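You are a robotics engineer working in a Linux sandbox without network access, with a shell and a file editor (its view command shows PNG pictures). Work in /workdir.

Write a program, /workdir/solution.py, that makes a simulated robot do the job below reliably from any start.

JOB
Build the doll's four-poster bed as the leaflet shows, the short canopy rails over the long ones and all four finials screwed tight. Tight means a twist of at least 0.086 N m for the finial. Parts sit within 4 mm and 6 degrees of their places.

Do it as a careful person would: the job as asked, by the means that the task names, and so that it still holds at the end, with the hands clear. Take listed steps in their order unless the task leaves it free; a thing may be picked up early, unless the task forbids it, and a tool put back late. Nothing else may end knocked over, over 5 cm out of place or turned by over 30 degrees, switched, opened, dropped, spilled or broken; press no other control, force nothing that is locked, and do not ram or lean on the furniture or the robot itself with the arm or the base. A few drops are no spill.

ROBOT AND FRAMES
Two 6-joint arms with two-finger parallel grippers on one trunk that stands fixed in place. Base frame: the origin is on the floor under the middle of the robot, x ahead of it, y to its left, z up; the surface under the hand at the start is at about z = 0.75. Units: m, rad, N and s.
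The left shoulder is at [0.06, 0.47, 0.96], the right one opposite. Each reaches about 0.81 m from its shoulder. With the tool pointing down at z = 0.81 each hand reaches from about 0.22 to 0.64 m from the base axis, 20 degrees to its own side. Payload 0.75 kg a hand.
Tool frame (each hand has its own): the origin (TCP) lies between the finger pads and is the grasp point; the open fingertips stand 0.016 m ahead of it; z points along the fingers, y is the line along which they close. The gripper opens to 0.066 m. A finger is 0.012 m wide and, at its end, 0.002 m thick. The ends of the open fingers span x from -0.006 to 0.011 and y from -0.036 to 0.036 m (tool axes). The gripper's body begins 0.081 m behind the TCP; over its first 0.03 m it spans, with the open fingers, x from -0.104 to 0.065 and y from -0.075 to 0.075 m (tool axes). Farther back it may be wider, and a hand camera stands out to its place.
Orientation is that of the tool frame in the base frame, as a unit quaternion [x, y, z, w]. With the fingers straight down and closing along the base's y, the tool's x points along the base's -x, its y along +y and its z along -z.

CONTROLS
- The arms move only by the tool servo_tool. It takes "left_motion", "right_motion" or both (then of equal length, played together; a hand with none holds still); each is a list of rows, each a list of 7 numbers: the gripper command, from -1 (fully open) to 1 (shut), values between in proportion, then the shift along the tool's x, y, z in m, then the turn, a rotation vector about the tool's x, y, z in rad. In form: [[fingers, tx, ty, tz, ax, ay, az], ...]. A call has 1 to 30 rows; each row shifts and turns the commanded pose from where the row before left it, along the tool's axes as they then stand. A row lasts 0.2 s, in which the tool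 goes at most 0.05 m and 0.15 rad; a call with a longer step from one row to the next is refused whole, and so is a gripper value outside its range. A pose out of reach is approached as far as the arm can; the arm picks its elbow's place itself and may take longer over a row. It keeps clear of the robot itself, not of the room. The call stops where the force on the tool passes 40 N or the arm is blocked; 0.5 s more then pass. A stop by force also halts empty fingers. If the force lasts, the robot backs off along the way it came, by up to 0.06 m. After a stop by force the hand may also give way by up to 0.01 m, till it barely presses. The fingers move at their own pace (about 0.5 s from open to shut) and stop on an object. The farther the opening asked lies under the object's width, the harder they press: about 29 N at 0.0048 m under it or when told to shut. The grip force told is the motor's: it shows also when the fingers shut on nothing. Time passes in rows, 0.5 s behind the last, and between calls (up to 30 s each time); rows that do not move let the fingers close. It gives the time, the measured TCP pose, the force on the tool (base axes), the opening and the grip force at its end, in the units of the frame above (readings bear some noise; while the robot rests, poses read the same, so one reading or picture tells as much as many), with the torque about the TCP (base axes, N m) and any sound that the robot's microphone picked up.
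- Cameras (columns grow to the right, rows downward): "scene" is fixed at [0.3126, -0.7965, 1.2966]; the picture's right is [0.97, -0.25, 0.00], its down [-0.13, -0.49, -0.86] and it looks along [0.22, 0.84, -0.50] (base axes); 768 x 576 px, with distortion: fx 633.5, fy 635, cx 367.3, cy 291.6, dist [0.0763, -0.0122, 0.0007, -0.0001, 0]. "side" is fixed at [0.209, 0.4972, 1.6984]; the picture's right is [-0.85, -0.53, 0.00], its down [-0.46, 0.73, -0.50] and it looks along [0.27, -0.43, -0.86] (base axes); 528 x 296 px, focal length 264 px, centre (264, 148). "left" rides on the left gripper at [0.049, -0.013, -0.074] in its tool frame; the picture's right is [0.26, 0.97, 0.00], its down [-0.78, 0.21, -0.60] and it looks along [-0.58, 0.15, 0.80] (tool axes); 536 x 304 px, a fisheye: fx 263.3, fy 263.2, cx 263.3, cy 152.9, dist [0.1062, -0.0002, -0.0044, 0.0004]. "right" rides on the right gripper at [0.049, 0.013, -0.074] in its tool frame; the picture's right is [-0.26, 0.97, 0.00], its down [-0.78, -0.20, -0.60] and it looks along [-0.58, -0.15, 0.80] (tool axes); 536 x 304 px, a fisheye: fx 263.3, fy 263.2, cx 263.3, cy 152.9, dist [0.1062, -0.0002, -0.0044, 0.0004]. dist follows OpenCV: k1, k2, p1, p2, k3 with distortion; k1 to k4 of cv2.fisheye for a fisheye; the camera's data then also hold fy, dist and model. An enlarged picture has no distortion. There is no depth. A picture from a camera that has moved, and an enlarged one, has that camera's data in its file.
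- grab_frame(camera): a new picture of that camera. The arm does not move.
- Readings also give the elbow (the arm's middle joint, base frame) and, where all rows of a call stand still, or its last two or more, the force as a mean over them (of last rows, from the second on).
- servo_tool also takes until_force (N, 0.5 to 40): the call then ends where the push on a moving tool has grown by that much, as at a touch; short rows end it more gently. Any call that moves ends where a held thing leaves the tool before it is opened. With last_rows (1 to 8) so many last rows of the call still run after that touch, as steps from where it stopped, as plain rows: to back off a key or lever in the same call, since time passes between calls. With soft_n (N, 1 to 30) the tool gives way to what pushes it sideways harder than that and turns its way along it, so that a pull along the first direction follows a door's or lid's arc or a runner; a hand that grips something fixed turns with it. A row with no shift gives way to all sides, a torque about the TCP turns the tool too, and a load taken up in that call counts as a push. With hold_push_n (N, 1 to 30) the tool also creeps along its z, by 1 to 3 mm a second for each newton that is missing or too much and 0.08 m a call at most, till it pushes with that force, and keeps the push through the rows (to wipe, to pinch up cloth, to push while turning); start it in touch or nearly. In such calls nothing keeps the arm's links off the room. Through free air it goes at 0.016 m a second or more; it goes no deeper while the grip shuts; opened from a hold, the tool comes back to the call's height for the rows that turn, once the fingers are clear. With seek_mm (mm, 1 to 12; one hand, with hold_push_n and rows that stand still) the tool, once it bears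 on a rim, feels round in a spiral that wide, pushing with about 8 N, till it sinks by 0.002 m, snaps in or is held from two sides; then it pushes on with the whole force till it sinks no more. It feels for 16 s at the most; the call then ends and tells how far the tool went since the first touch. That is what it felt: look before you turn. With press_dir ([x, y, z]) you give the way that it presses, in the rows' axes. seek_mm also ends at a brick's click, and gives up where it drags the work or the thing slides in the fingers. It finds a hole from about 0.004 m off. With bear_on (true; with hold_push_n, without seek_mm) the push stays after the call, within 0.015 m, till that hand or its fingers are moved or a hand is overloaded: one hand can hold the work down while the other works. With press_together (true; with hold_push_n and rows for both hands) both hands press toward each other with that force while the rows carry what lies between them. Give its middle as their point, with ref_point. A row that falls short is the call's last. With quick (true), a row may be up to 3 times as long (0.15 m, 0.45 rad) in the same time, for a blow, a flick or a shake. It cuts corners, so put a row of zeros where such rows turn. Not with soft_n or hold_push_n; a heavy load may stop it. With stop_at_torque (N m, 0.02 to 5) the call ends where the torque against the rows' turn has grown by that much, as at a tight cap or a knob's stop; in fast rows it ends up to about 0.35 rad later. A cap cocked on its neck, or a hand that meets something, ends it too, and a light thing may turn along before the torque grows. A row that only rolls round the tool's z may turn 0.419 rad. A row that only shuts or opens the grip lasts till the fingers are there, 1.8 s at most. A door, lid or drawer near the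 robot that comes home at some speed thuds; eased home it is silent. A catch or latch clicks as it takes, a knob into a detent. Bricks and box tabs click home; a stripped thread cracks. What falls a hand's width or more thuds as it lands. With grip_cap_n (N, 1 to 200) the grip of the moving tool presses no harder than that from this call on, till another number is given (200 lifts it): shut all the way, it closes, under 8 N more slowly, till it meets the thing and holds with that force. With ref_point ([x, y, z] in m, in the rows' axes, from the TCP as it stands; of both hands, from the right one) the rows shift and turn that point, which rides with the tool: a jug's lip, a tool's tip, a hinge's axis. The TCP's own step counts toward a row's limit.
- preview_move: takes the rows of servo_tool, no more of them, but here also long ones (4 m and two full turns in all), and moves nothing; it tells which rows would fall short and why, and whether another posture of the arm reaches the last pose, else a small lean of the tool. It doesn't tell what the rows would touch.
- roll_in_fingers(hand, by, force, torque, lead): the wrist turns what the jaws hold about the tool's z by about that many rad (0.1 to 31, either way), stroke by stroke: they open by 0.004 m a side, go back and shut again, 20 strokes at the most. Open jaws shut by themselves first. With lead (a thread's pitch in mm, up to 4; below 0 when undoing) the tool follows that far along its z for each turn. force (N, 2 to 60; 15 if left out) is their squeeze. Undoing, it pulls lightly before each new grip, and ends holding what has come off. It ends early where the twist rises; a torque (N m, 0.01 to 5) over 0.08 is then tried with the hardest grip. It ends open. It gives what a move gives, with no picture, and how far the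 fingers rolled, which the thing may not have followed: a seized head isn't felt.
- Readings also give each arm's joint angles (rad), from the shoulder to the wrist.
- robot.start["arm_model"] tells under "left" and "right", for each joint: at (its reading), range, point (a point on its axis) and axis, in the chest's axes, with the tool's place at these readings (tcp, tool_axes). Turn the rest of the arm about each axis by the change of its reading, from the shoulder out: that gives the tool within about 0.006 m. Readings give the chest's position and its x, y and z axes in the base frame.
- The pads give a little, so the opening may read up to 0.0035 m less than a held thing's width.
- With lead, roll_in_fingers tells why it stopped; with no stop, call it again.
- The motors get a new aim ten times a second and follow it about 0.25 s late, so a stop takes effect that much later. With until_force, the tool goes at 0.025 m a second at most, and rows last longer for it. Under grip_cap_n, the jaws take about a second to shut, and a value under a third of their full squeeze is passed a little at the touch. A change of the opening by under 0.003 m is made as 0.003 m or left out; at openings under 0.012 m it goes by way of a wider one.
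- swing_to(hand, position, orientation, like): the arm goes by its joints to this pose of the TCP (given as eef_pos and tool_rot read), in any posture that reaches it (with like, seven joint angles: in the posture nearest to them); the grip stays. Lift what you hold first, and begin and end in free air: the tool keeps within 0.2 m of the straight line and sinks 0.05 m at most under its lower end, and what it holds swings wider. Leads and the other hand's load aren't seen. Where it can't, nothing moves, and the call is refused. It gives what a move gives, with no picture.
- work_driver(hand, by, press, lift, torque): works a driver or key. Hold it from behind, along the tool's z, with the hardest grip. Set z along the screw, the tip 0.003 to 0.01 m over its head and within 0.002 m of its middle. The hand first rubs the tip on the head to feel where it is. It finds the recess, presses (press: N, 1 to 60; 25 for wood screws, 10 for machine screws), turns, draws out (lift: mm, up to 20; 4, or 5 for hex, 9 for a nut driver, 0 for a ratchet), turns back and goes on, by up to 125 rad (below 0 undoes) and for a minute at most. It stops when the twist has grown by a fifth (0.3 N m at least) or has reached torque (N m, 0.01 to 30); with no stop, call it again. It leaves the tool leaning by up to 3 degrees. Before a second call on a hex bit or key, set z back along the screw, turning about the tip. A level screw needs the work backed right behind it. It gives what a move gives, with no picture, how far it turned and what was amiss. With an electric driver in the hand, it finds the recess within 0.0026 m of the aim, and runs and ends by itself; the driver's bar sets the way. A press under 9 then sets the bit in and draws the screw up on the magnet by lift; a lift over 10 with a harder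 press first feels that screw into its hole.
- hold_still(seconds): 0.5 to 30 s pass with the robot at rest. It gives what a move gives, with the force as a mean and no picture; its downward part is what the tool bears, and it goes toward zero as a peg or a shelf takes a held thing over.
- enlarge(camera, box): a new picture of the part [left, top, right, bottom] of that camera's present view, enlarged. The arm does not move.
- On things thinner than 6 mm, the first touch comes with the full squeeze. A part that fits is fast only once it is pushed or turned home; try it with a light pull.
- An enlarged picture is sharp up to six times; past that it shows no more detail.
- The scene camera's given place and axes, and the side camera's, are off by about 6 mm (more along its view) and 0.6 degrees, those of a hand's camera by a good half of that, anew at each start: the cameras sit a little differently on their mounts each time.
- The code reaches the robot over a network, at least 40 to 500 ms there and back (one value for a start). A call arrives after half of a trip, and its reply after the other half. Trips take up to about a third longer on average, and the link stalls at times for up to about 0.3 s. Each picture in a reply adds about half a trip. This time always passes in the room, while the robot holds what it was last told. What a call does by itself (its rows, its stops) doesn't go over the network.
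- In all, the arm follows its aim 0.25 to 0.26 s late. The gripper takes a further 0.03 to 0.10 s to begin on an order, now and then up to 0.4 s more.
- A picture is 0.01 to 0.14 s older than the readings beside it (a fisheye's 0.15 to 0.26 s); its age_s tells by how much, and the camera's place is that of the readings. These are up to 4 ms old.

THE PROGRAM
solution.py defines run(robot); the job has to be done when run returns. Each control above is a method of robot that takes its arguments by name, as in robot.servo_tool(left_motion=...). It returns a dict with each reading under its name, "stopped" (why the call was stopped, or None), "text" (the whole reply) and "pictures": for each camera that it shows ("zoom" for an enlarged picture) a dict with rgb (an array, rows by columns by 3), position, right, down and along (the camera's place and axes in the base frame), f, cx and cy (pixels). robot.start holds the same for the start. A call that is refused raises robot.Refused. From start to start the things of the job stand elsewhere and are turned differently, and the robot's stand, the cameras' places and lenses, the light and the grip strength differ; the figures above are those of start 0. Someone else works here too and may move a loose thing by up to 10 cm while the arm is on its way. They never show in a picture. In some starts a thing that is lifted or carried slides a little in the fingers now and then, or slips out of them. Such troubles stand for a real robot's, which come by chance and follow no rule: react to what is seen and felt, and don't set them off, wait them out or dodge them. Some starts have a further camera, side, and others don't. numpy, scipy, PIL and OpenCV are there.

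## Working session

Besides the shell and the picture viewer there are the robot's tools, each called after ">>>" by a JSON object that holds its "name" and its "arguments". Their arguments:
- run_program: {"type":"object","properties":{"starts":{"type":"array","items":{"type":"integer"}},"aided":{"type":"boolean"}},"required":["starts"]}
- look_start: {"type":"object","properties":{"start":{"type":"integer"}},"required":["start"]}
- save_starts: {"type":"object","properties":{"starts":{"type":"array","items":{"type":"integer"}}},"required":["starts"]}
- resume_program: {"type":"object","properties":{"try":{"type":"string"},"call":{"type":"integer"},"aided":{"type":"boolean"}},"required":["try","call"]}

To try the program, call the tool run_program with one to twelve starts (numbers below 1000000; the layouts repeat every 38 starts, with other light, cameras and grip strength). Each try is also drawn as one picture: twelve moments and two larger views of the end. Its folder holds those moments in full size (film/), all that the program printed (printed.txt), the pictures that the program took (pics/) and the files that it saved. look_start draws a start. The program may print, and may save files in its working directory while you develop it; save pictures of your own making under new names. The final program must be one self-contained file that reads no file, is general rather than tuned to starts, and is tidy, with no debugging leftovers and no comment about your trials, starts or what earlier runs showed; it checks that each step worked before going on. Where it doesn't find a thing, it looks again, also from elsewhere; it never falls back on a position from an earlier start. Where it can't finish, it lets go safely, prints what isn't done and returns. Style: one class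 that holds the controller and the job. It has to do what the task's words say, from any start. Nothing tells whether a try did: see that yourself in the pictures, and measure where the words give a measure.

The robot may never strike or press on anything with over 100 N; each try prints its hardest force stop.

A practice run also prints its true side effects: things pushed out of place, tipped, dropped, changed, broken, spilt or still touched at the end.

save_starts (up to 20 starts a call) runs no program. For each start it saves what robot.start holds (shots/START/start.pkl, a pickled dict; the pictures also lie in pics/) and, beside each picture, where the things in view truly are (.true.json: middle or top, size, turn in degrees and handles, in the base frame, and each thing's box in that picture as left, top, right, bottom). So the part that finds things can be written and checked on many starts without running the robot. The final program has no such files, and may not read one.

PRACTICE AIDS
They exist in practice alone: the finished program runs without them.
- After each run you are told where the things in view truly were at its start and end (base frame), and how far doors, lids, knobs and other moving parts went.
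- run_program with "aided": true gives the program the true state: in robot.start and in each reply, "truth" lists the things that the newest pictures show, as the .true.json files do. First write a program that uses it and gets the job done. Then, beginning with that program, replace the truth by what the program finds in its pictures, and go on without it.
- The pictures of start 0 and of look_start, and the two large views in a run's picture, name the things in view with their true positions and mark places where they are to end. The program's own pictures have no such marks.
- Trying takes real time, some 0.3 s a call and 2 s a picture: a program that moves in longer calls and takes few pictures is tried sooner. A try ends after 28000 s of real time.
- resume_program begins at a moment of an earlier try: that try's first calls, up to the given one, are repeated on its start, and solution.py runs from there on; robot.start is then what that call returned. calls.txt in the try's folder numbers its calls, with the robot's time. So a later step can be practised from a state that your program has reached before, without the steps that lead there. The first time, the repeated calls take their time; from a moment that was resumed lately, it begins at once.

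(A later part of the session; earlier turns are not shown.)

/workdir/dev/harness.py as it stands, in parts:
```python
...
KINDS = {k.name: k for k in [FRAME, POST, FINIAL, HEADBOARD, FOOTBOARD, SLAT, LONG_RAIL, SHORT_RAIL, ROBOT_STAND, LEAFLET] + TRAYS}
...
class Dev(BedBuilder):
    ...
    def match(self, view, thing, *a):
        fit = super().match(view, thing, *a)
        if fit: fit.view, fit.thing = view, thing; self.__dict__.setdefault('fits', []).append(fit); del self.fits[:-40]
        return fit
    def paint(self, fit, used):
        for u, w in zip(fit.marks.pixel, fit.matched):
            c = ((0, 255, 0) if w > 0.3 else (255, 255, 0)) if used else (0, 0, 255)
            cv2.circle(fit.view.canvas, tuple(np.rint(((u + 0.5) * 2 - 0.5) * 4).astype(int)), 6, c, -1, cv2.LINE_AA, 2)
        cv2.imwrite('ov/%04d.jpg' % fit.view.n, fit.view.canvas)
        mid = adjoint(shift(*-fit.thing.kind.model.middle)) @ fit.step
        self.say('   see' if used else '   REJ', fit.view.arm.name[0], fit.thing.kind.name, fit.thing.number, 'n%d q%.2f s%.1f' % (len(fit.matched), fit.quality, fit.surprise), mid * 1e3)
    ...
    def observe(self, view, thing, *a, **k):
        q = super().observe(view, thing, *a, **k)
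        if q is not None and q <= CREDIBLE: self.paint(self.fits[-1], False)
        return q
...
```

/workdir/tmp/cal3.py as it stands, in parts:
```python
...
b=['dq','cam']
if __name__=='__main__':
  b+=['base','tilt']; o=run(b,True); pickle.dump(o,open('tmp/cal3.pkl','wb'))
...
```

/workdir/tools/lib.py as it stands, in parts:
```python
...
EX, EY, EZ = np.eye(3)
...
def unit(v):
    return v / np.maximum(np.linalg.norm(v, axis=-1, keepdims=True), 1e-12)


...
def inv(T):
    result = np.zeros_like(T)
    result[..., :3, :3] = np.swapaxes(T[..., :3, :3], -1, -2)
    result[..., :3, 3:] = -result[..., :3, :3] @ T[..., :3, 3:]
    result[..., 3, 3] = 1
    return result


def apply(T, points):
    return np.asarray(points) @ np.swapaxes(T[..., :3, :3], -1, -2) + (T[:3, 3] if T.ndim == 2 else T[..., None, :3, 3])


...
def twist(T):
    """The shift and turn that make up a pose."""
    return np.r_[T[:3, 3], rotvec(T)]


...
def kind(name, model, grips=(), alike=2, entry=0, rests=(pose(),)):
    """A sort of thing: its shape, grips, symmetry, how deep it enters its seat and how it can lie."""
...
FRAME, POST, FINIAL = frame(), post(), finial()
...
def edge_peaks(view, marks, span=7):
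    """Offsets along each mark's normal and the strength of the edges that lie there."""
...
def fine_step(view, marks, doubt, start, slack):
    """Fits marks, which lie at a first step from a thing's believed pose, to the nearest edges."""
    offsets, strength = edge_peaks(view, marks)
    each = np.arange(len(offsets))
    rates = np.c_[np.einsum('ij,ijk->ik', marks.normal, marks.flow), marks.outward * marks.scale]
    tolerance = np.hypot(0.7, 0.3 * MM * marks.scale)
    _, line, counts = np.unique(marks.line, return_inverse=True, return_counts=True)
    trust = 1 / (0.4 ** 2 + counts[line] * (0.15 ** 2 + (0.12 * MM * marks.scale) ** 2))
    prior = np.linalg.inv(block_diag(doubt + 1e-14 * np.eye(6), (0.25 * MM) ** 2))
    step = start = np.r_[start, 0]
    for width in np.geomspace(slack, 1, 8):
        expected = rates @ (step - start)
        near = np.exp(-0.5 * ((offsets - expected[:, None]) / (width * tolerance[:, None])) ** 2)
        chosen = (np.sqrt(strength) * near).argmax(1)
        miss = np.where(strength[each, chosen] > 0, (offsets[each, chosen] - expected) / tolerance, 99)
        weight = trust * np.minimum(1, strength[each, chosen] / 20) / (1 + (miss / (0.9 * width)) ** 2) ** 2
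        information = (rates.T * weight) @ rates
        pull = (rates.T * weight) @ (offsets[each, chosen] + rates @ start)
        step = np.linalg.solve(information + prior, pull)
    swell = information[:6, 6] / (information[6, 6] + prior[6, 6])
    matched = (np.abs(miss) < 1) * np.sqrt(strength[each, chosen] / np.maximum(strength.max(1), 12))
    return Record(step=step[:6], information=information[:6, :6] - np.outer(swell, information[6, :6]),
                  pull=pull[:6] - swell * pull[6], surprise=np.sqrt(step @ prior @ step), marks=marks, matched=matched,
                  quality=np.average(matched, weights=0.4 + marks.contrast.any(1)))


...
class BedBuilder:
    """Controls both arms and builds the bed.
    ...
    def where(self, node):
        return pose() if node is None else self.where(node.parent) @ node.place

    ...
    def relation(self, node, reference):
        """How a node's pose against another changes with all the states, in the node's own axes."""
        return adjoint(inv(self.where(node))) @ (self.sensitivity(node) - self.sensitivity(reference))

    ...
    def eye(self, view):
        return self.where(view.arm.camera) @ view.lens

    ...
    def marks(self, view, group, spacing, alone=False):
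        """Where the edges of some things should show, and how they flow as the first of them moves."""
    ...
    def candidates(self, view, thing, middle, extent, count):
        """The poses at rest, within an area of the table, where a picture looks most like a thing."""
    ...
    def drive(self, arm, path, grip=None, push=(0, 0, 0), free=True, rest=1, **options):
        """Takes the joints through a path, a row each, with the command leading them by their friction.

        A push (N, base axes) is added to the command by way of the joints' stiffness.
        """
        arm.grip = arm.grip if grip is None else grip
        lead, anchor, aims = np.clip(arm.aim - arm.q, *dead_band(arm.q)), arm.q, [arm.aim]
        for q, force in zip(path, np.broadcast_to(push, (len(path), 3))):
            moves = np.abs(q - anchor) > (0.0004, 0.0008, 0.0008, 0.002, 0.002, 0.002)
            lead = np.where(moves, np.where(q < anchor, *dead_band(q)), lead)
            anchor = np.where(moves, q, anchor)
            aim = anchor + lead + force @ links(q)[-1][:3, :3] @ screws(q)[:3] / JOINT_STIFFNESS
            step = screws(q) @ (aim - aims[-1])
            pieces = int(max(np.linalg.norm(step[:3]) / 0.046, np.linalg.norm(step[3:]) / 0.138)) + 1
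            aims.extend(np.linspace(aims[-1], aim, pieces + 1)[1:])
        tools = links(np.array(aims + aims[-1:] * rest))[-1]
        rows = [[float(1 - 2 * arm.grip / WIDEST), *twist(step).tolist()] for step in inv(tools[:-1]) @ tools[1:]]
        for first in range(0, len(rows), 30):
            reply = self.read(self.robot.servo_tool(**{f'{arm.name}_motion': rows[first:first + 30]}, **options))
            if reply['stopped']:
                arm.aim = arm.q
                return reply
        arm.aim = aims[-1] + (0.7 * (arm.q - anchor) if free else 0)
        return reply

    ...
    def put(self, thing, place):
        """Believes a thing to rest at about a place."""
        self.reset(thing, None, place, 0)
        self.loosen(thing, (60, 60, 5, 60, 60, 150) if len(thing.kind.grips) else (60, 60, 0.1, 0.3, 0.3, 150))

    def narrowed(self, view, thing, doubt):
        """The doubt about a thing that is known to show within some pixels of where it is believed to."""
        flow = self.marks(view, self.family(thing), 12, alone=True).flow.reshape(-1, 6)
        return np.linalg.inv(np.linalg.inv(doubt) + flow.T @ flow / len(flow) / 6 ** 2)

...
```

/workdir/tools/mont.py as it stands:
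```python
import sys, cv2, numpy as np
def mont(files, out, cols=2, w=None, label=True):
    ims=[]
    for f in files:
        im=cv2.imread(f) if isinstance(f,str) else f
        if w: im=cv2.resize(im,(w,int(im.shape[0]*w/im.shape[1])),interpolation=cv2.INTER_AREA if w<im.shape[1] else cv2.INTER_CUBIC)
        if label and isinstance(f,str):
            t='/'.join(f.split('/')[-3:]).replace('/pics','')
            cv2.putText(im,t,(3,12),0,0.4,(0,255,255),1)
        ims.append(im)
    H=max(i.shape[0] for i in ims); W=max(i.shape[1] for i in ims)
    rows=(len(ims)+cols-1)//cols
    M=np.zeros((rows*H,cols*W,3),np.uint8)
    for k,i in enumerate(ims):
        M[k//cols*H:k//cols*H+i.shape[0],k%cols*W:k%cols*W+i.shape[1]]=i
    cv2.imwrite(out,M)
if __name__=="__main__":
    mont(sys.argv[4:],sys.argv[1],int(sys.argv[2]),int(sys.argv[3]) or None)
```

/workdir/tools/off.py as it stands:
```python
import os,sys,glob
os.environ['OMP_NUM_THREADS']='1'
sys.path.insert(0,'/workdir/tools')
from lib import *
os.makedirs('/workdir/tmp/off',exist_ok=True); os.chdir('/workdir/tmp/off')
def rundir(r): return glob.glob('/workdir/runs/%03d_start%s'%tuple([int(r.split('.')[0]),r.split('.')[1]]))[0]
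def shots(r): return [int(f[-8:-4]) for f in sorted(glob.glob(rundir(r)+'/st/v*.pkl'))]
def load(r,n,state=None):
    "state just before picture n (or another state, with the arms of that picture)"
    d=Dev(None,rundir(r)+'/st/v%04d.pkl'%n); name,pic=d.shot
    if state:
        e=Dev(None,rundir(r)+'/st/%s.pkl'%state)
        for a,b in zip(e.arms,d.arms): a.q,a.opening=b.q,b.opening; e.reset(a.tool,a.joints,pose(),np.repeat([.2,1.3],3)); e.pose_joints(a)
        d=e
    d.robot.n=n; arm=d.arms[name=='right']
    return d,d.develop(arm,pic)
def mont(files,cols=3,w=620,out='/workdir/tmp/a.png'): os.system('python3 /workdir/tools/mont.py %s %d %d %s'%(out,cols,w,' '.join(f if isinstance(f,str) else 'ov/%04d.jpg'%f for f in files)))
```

View /workdir/tmp/a.png

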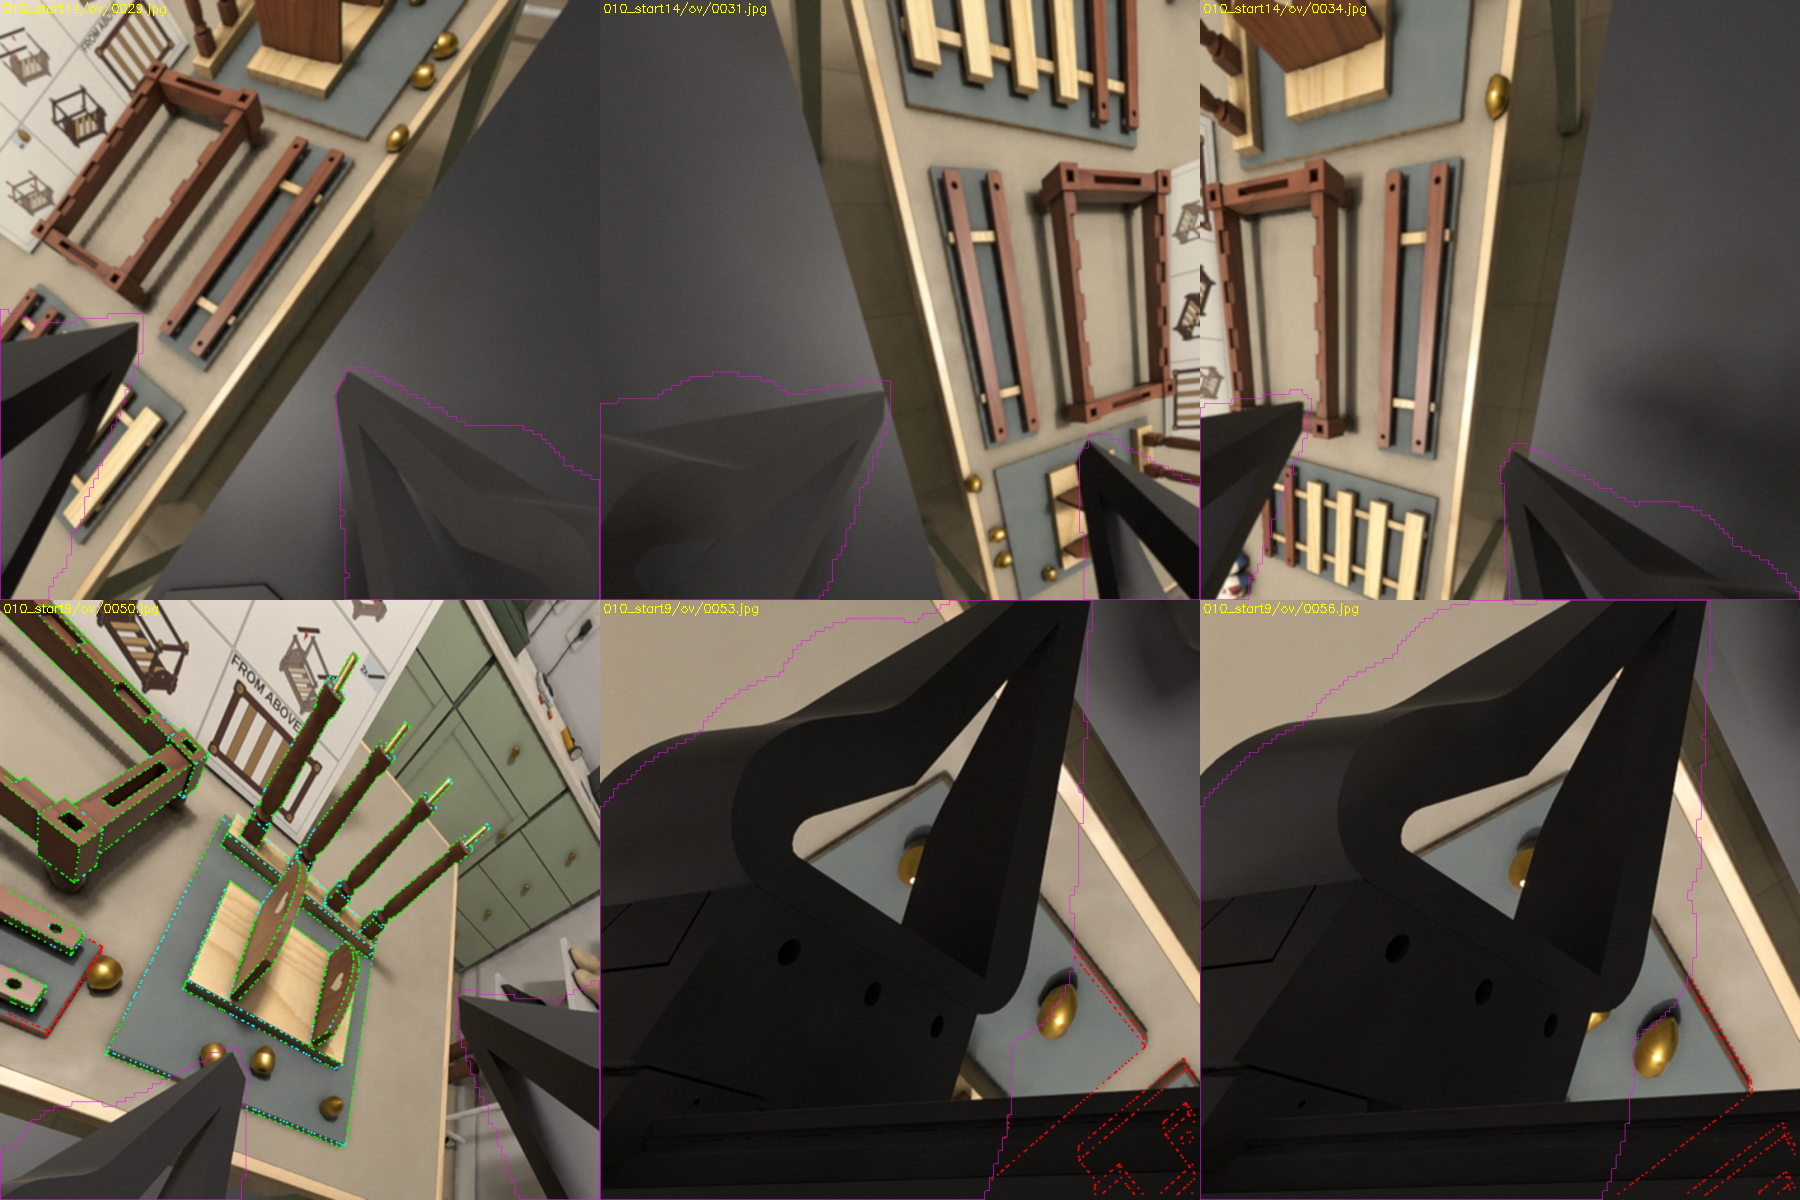

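```bash
cd /workdir && cat >> tools/off.py <<'E'
def replies(r):
    f=open(rundir(r)+'/replies.pkl','rb'); out={}
    while 1:
        try: e=pickle.load(f); out[e[0]]=e[1:]
        except Exception: return out
def extra(rep): return [l for l in rep['text'].split('\n') if not l.startswith(('left','right','chest','clock'))]
E
cat > tmp/t.py <<'E'
import sys; sys.path.insert(0,'tools')
from off import *
R=replies('10.9')
for n in range(49,62):
    name,k,r=R[n]
    if name=='servo_tool': print(n,len(k.get('right_motion',[])),r['right_joint angles'],r['right_eef_pos'],r['clock'],extra(r))
for n in(26,29,31,34):
    d,v=load('10.14',n); t=d.things[1]; mid=d.where(d.frame)[:2,3]+(-.18,0)
    for place in d.candidates(v,t,mid,(.14,.14),3):
        d.put(t,place); A=d.relation(t,v.arm.camera); f=d.match(v,t,d.narrowed(v,t,A@d.covariance@A.T),True)
        print(n,twist(place)*1e3,f and (round(f.quality,2),f.step*1e3))
        if f: d.paint(f,True); break
mont([26,29,31])
E
python3 tmp/t.py
```

```text
49 9 [1.794, -0.131, 0.0, 2.374, -0.942, 1.555, -1.855] [0.1769, -0.2546, 0.9846] 124.2 []
51 30 [0.302, -0.543, 0.0, 2.494, -0.154, 1.792, -1.148] [0.1285, -0.4796, 0.9735] 130.7 []
52 22 [0.298, -0.543, 0.0, 2.494, -0.152, 1.792, -1.148] [0.1284, -0.4797, 0.9735] 131.8 []
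54 30 [0.398, -0.543, 0.0, 2.498, -0.208, 1.778, -1.168] [0.1352, -0.4821, 0.9733] 133.8 []
55 9 [0.393, -0.543, 0.0, 2.498, -0.209, 1.805, -1.122] [0.1309, -0.4841, 0.9766] 134.9 []
57 28 [0.393, -0.543, 0.0, 2.498, -0.209, 1.806, -1.122] [0.1307, -0.4842, 0.9768] 136.7 []
59 30 [0.393, -0.543, 0.0, 2.498, -0.209, 1.806, -1.122] [0.1307, -0.4842, 0.9768] 138.5 []
60 7 [0.0, -0.391, 0.0, 2.222, -0.483, 1.997, -0.986] [0.1694, -0.5547, 1.0483] 140.8 []
26 [  337.    105.8   750.      0.      0.  -1613.1] (np.float64(0.53), array([ 2.5,  5.2, -0.4,  0.9,  2. , 57.2]))
#26    see l rail tray 11 n544 q0.53 s1.1 [ 2.5  5.2 -0.4  0.9  2.  57.2]
29 [ 335.9  105.1  750.     0.     0.  1602.3] (np.float64(0.49), array([ -1.2,  -3.5,  -0. ,  -1.3,  -0.7, -18.6]))
#29    see l rail tray 11 n583 q0.49 s1.2 [ -1.2  -3.5  -0.   -1.3  -0.7 -18.6]
31 [ 335.8  105.1  750.     0.     0.  1601.5] (np.float64(0.47), array([ -2.8,  -3.2,  -1.2,   0.8,   1.4, -17.3]))
#31    see l rail tray 11 n560 q0.47 s1.7 [ -2.8  -3.2  -1.2   0.8   1.4 -17.3]
34 [  339.1    99.6   750.      0.      0.  -1537.7] (np.float64(0.46), array([ -4.7,   2.4,   0.1,   0.3,  -0.5, -21.6]))
#34    see l rail tray 11 n567 q0.46 s1.1 [ -4.7   2.4   0.1   0.3  -0.5 -21.6]
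```

View /workdir/tmp/a.png

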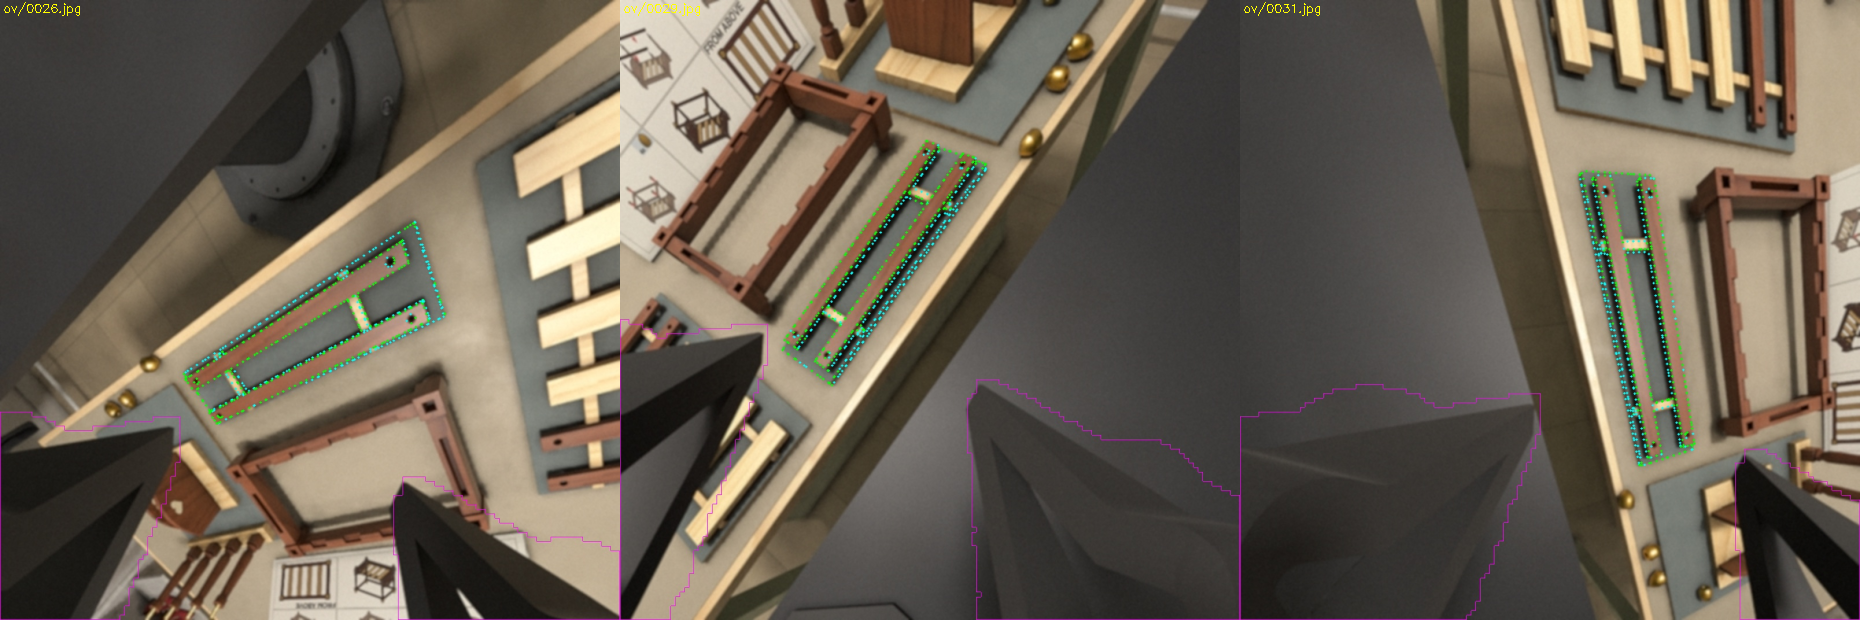

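```bash
cd /workdir && cat > tools/dims.py <<'E'
# per-line offsets of a kind's model, from many views:  dims.py kind state run run ...
import sys; sys.path.insert(0,'/workdir/tools')
from off import *
from collections import defaultdict
def collect(names,runs,state,span=9,pick=None):
    acc=defaultdict(list)
    for r in runs:
        for n in (pick or shots)(r):
            d,v=load(r,n,state)
            for t in d.things:
                if t.kind.name not in names: continue
                if state is None or len(t.kind.grips) or t.kind is FRAME:
                    q=BedBuilder.observe(d,v,t)
                    if not q or q<0.55: continue
                m=d.marks(v,[t],5)
                if len(m.pixel)<12: continue
                o,s=edge_peaks(v,m,span); g=np.einsum('ij,ijk->ik',m.normal,m.flow[...,:3]); P=apply(inv(d.where(t))@d.eye(v),m.point)
                for i in range(len(o)): acc[t.kind.name,m.line[i]%1000].append((g[i]/np.linalg.norm(g[i]),o[i]/np.linalg.norm(g[i])*1e3,s[i],P[i],m.outward[i],m.scale[i]))
    return acc
def solve(acc,R=4,least=0.25):
    for (name,l),L in sorted(acc.items()):
        if len(L)<60: continue
        M=KINDS[name].model; G=np.array([a[0] for a in L]); O=np.array([a[1] for a in L]); S=np.sqrt(np.array([a[2] for a in L])); sc=np.array([a[5] for a in L])/1e3
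        k=np.flatnonzero(M.lines==l); tol=np.hypot(0.15,0.5/sc)[:,None]
        if k[0]>=len(M.edges):
            f=M.flanks[(k-len(M.edges))%len(M.flanks)].mean(0)*1e3; out=np.array([a[4] for a in L]); xs=np.arange(-2,2,0.05)
            c=[(S*np.exp(-0.5*((O-x*out[:,None])/tol)**2)).max(1).mean() for x in xs]; print(name,'flank z%.1f r%.2f'%tuple(f[:2]),'n',len(L),'dr %.2f'%xs[np.argmax(c)]); continue
        e=M.edges[k].mean(0); xs=np.arange(-R,R+.01,R/20); best=(0,)
        if np.linalg.norm(e[3:6])<0.5:
            P=np.array([a[3] for a in L]); a=(G*unit(P-e[:3])).sum(1); b=G[:,2]; na,nb=EX,EZ
        else: na,nb=e[6:9],e[9:]; a,b=G@na,G@nb
        for x in xs:
            for y in xs:
                c=(S*np.exp(-0.5*((O-(x*a+y*b)[:,None])/tol)**2)).max(1).mean()*(1-0.05*(x*x+y*y)/R**2)
                if c>best[0]: best=(c,x,y)
        if np.hypot(*best[1:])>least: print(name,e[:3]*1e3,'t',np.abs(e[3:6]).argmax() if np.linalg.norm(e[3:6])>.5 else 'o','n',len(L),'->',(best[1]*na+best[2]*nb).round(1),'%.1f'%best[0])
if __name__=='__main__':
    Dev.say=lambda *a:0; Dev.paint=lambda *a:0
    solve(collect(sys.argv[1].split(','),sys.argv[3:],None if sys.argv[2]=='-' else sys.argv[2]),5 if 'tray' in sys.argv[1] else 2)
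E
python3 - <<'E'
import sys; sys.path.insert(0,'tools')
from off import *
print(replies('10.9')[51][2]['text'][:1500])
E
python3 tools/dims.py "rail tray,slat tray,post tray" end 10.0 10.9 > tmp/o1.txt & python3 tools/dims.py "slat,long rail,short rail,headboard,footboard,post" end 10.0 10.9 > tmp/o2.txt; wait; cat tmp/o1.txt tmp/o2.txt
```

```text
clock: 130.7
left_eef_pos: [0.1474, 0.4107, 0.9565]
left_tool_rot: [0.64, 0.713, 0.274, 0.081]
left_contact_force: [1.5, -8.7, 1.0]
left_ft_torque: [-0.28, 0.13, -0.05]
left_opening: 0.066
left_grip_force: 0.0
left_joint angles: [1.62, -0.78, 0.0, 2.662, -0.469, 1.611, 0.22]
left_elbow: [0.068, 0.6381, 1.215]
right_eef_pos: [0.1285, -0.4796, 0.9735]
right_tool_rot: [-0.636, 0.709, 0.052, -0.301]
right_contact_force: [7.0, 2.7, 0.5]
right_ft_torque: [-0.02, -0.19, 0.04]
right_opening: 0.066
right_grip_force: 0.0
right_joint angles: [0.302, -0.543, 0.0, 2.494, -0.154, 1.792, -1.148]
right_elbow: [-0.0389, -0.501, 1.248]
right hand out of reach, approached as far as the arm can: row 23 (row 23: the arm would meet the robot's body; short by 0.005 m and 0.07 rad)
right joints allow a turn about the tool's z of: [2.269, 0.0]
chest position: [-0.0001, 0.0, 0.96]
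chest axes: [[1.0, 0.0, 0.0], [0.0, 1.0, 0.0], [0.0, 0.0, 1.0]]
post tray [   0. -146.    0.] t 0 n 323 -> [ 0.   0.2 -1. ] 6.3
post tray [   0. -146.    8.] t 0 n 584 -> [ 0.  -1.2 -3.8] 4.0
post tray [  0. 155.   8.] t 0 n 155 -> [ 0. -3.  0.] 4.5
post tray [-115.     4.5    0. ] t 1 n 932 -> [-0.2  0.  -0.8] 3.6
post tray [115.    4.5   0. ] t 1 n 115 -> [3.2 0.  0.8] 6.1
post tray [-115.     4.5    8. ] t 1 n 1558 -> [-0.2  0.  -0.5] 2.3
post tray [  0. -66.   8.] t 0 n 313 -> [ 0.  -2.5  1.5] 3.9
post tray [  0. -66.  22.] t 0 n 364 -> [-0.   0.5 -0.2] 6.5
post tray [ 0. 66. 22.] t 0 n 252 -> [-0.  -1.  -0.5] 6.4
post tray [  0. 118.   8.] t 0 n 458 -> [ 0.  -0.5 -0.5] 3.7
post tray [  0. 118.  24.] t 0 n 505 -> [0.  0.2 0.8] 6.0
post tray [  0. 152.  24.] t 0 n 238 -> [0.  0.  1.8] 5.5
post tray [-105.  135.    8.] t 1 n 118 -> [ 0.2 -0.   0.8] 2.7
post tray [-85.  -0.   8.] t 1 n 434 -> [ 0.8  0.  -1.5] 4.3
post tray [85. -0.  8.] t 1 n 75 -> [-0.8 -0.   5. ] 9.6
post tray [-85.  -0.  22.] t 1 n 477 -> [-0.2  0.  -0.5] 7.5
post tray [85. -0. 22.] t 1 n 162 -> [ 0.2  0.  -0.5] 9.9
post tray [-105.  135.   24.] t 1 n 137 -> [-0.2  0.   1.8] 7.4
post tray [-85. -66.  15.] t 2 n 62 -> [-0.   1.5  0. ] 3.8
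rail tray [  0. -41.   0.] t 0 n 486 -> [ 0.   0.5 -4.8] 2.7
rail tray [  0. -41.   8.] t 0 n 1200 -> [ 0.  -3.8 -3.8] 2.5
rail tray [ 0. 41.  0.] t 0 n 642 -> [ 0.   1.  -4.8] 5.1
rail tray [ 0. 41.  8.] t 0 n 1451 -> [ 0.   0.8 -2. ] 3.2
rail tray [-160.    0.    0.] t 1 n 297 -> [-1.   0.   1.2] 3.9
rail tray [160.   0.   0.] t 1 n 305 -> [1.8 0.  0.8] 5.9
rail tray [-160.    0.    8.] t 1 n 577 -> [ 0.2 -0.  -1.2] 3.0
rail tray [160.   0.   8.] t 1 n 449 -> [ 1.2  0.  -1. ] 3.6
rail tray [-93.  -0.   8.] t 1 n 109 -> [-1.5  0.   5. ] 5.3
rail tray [-85.  -0.   8.] t 1 n 219 -> [-2.2 -0.   5. ] 3.9
rail tray [85. -0.  8.] t 1 n 100 -> [ 1.5 -0.   5. ] 6.1
rail tray [93. -0.  8.] t 1 n 125 -> [0.5 0.  5. ] 6.2
rail tray [-93.  -0.  16.] t 1 n 308 -> [-1.8  0.   0. ] 6.6
rail tray [85. -0. 16.] t 1 n 237 -> [ 0.5 -0.  -0.8] 6.6
rail tray [93. -0. 16.] t 1 n 213 -> [ 2.5  0.  -1. ] 6.4
slat tray [   0. -164.    0.] t 0 n 582 -> [ 0.   0.5 -2. ] 8.9
slat tray [   0. -164.    8.] t 0 n 762 -> [ 0.  -1.2 -5. ] 4.7
slat tray [  0. 164.   8.] t 0 n 200 -> [0.  2.5 0. ] 3.4
slat tray [-104.    0.    0.] t 1 n 324 -> [-1.8  0.  -5. ] 4.6
slat tray [104.   0.   0.] t 1 n 834 -> [1.2 0.  0.5] 5.0
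slat tray [-104.    0.    8.] t 1 n 746 -> [-2.8  0.  -4. ] 3.9
slat tray [104.   0.   8.] t 1 n 2035 -> [ 1.  0. -1.] 3.9
slat tray [-55.  -0.   8.] t 1 n 256 -> [ 0.2 -0.   5. ] 4.7
slat tray [-45.  -0.   8.] t 1 n 124 -> [-1.8 -0.   5. ] 6.0
slat tray [45. -0.  8.] t 1 n 403 -> [ 1.8 -0.   4.8] 6.6
slat tray [55. -0.  8.] t 1 n 386 -> [-1.5 -0.   5. ] 4.8
slat tray [-45.  -0.  16.] t 1 n 429 -> [ 0.   0.  -0.8] 7.5
slat tray [55. -0. 16.] t 1 n 841 -> [ 0.   0.  -0.5] 7.5
footboard [-4. -0. 13.] t 1 n 111 -> [-0.6  0.   0.2] 6.8
footboard [-4. -0. 13.] t 1 n 68 -> [-0.7  0.   0.4] 9.3
headboard [-4. -0. 13.] t 1 n 301 -> [-0.5  0.  -0.1] 7.5
headboard [-4.  62.  46.5] t 2 n 158 -> [0.4 0.4 0. ] 4.8
headboard [  4.  -62.   46.5] t 2 n 70 -> [0.3 0.1 0. ] 5.6
headboard [ -4.  -62.   46.5] t 2 n 95 -> [ 0.3 -0.   0. ] 7.4
headboard [-4. -0. 13.] t 1 n 175 -> [-0.8  0.   0.2] 9.8
long rail [-0. -9.  0.] t 0 n 911 -> [ 0.   1.3 -2. ] 3.9
long rail [-0.  9.  0.] t 0 n 1062 -> [ 0.  -0.3 -0.6] 4.0
long rail [-149.   -0.    0.] t 1 n 111 -> [ 0.3  0.  -0.2] 4.6
long rail [149.  -0.   0.] t 1 n 134 -> [-1.9  0.  -1.6] 4.8
long rail [149.  -0.   8.] t 1 n 206 -> [-0.1 -0.  -0.3] 7.3
long rail [-149.    9.    4.] t 2 n 64 -> [-0.9 -0.7  0. ] 4.6
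long rail [-135.   -0.    8.] t o n 285 -> [-0.6 -0.  -0.2] 7.3
long rail [135.  -0.   8.] t o n 249 -> [-0.6  0.   0. ] 8.1
post [ -0. -10.  15.] t 0 n 171 -> [ 0.  -0.4  2. ] 6.0
post [ -0. -10.  41.] t 0 n 195 -> [ 0.  -0.3  0. ] 2.0
post [-0. 10. 41.] t 0 n 102 -> [-0.  -0.1 -0.3] 6.4
post [-10.  -0.  15.] t 1 n 133 -> [ 0.3 -0.   1.9] 6.1
post [10. -0. 41.] t 1 n 118 -> [-0.3  0.   0.5] 6.0
post [-10.  10.  28.] t 2 n 160 -> [ 0.2 -0.4 -0. ] 8.7
post [ 10. -10.  28.] t 2 n 237 -> [-0.1  0.3 -0. ] 6.0
post [  0.  -0. 167.] t o n 251 -> [ 0.4  0.  -1.4] 4.6
post [ -0.  -0. 189.] t o n 81 -> [-0.5  0.   0.6] 3.8
post flank z44.0 r8.50 n 82 dr -0.45
post flank z49.5 r8.40 n 69 dr -0.40
post flank z55.5 r7.90 n 97 dr -0.15
post flank z63.0 r9.35 n 95 dr -0.25
post flank z107.5 r8.15 n 635 dr -0.10
post flank z150.5 r7.55 n 60 dr -0.05
post flank z160.0 r8.50 n 107 dr -0.05
post flank z177.5 r2.90 n 150 dr -0.10
post flank z44.0 r8.50 n 94 dr -0.15
post flank z49.5 r8.40 n 60 dr -0.40
post flank z55.5 r7.90 n 92 dr -0.20
post flank z63.0 r9.35 n 98 dr -0.20
post flank z107.5 r8.15 n 637 dr 0.00
post flank z160.0 r8.50 n 119 dr 0.15
post flank z177.5 r2.90 n 151 dr -0.30
short rail [ 0. -9.  0.] t 0 n 1355 -> [ 0.   0.3 -0.3] 4.6
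short rail [94. -9.  4.] t 2 n 122 -> [-0.4 -0.9  0. ] 5.8
short rail [-80.  -0.   8.] t o n 109 -> [-0.7  0.   0. ] 8.3
short rail [80. -0.  8.] t o n 252 -> [-0.8  0.   0. ] 8.3
slat [-0. 13.  0.] t 0 n 347 -> [-0.  -0.2  0.2] 4.9
slat [-81.5   0.    0. ] t 1 n 169 -> [ 1.7 -0.   1.7] 4.9
slat [-81.5 -13.    5. ] t 2 n 94 -> [-2. -2.  0.] 2.7
slat [ 81.5 -13.    5. ] t 2 n 222 -> [-0.5 -0.3  0. ] 4.5
slat [81.5 13.   5. ] t 2 n 114 -> [-0.4 -0.4 -0. ] 3.5
```

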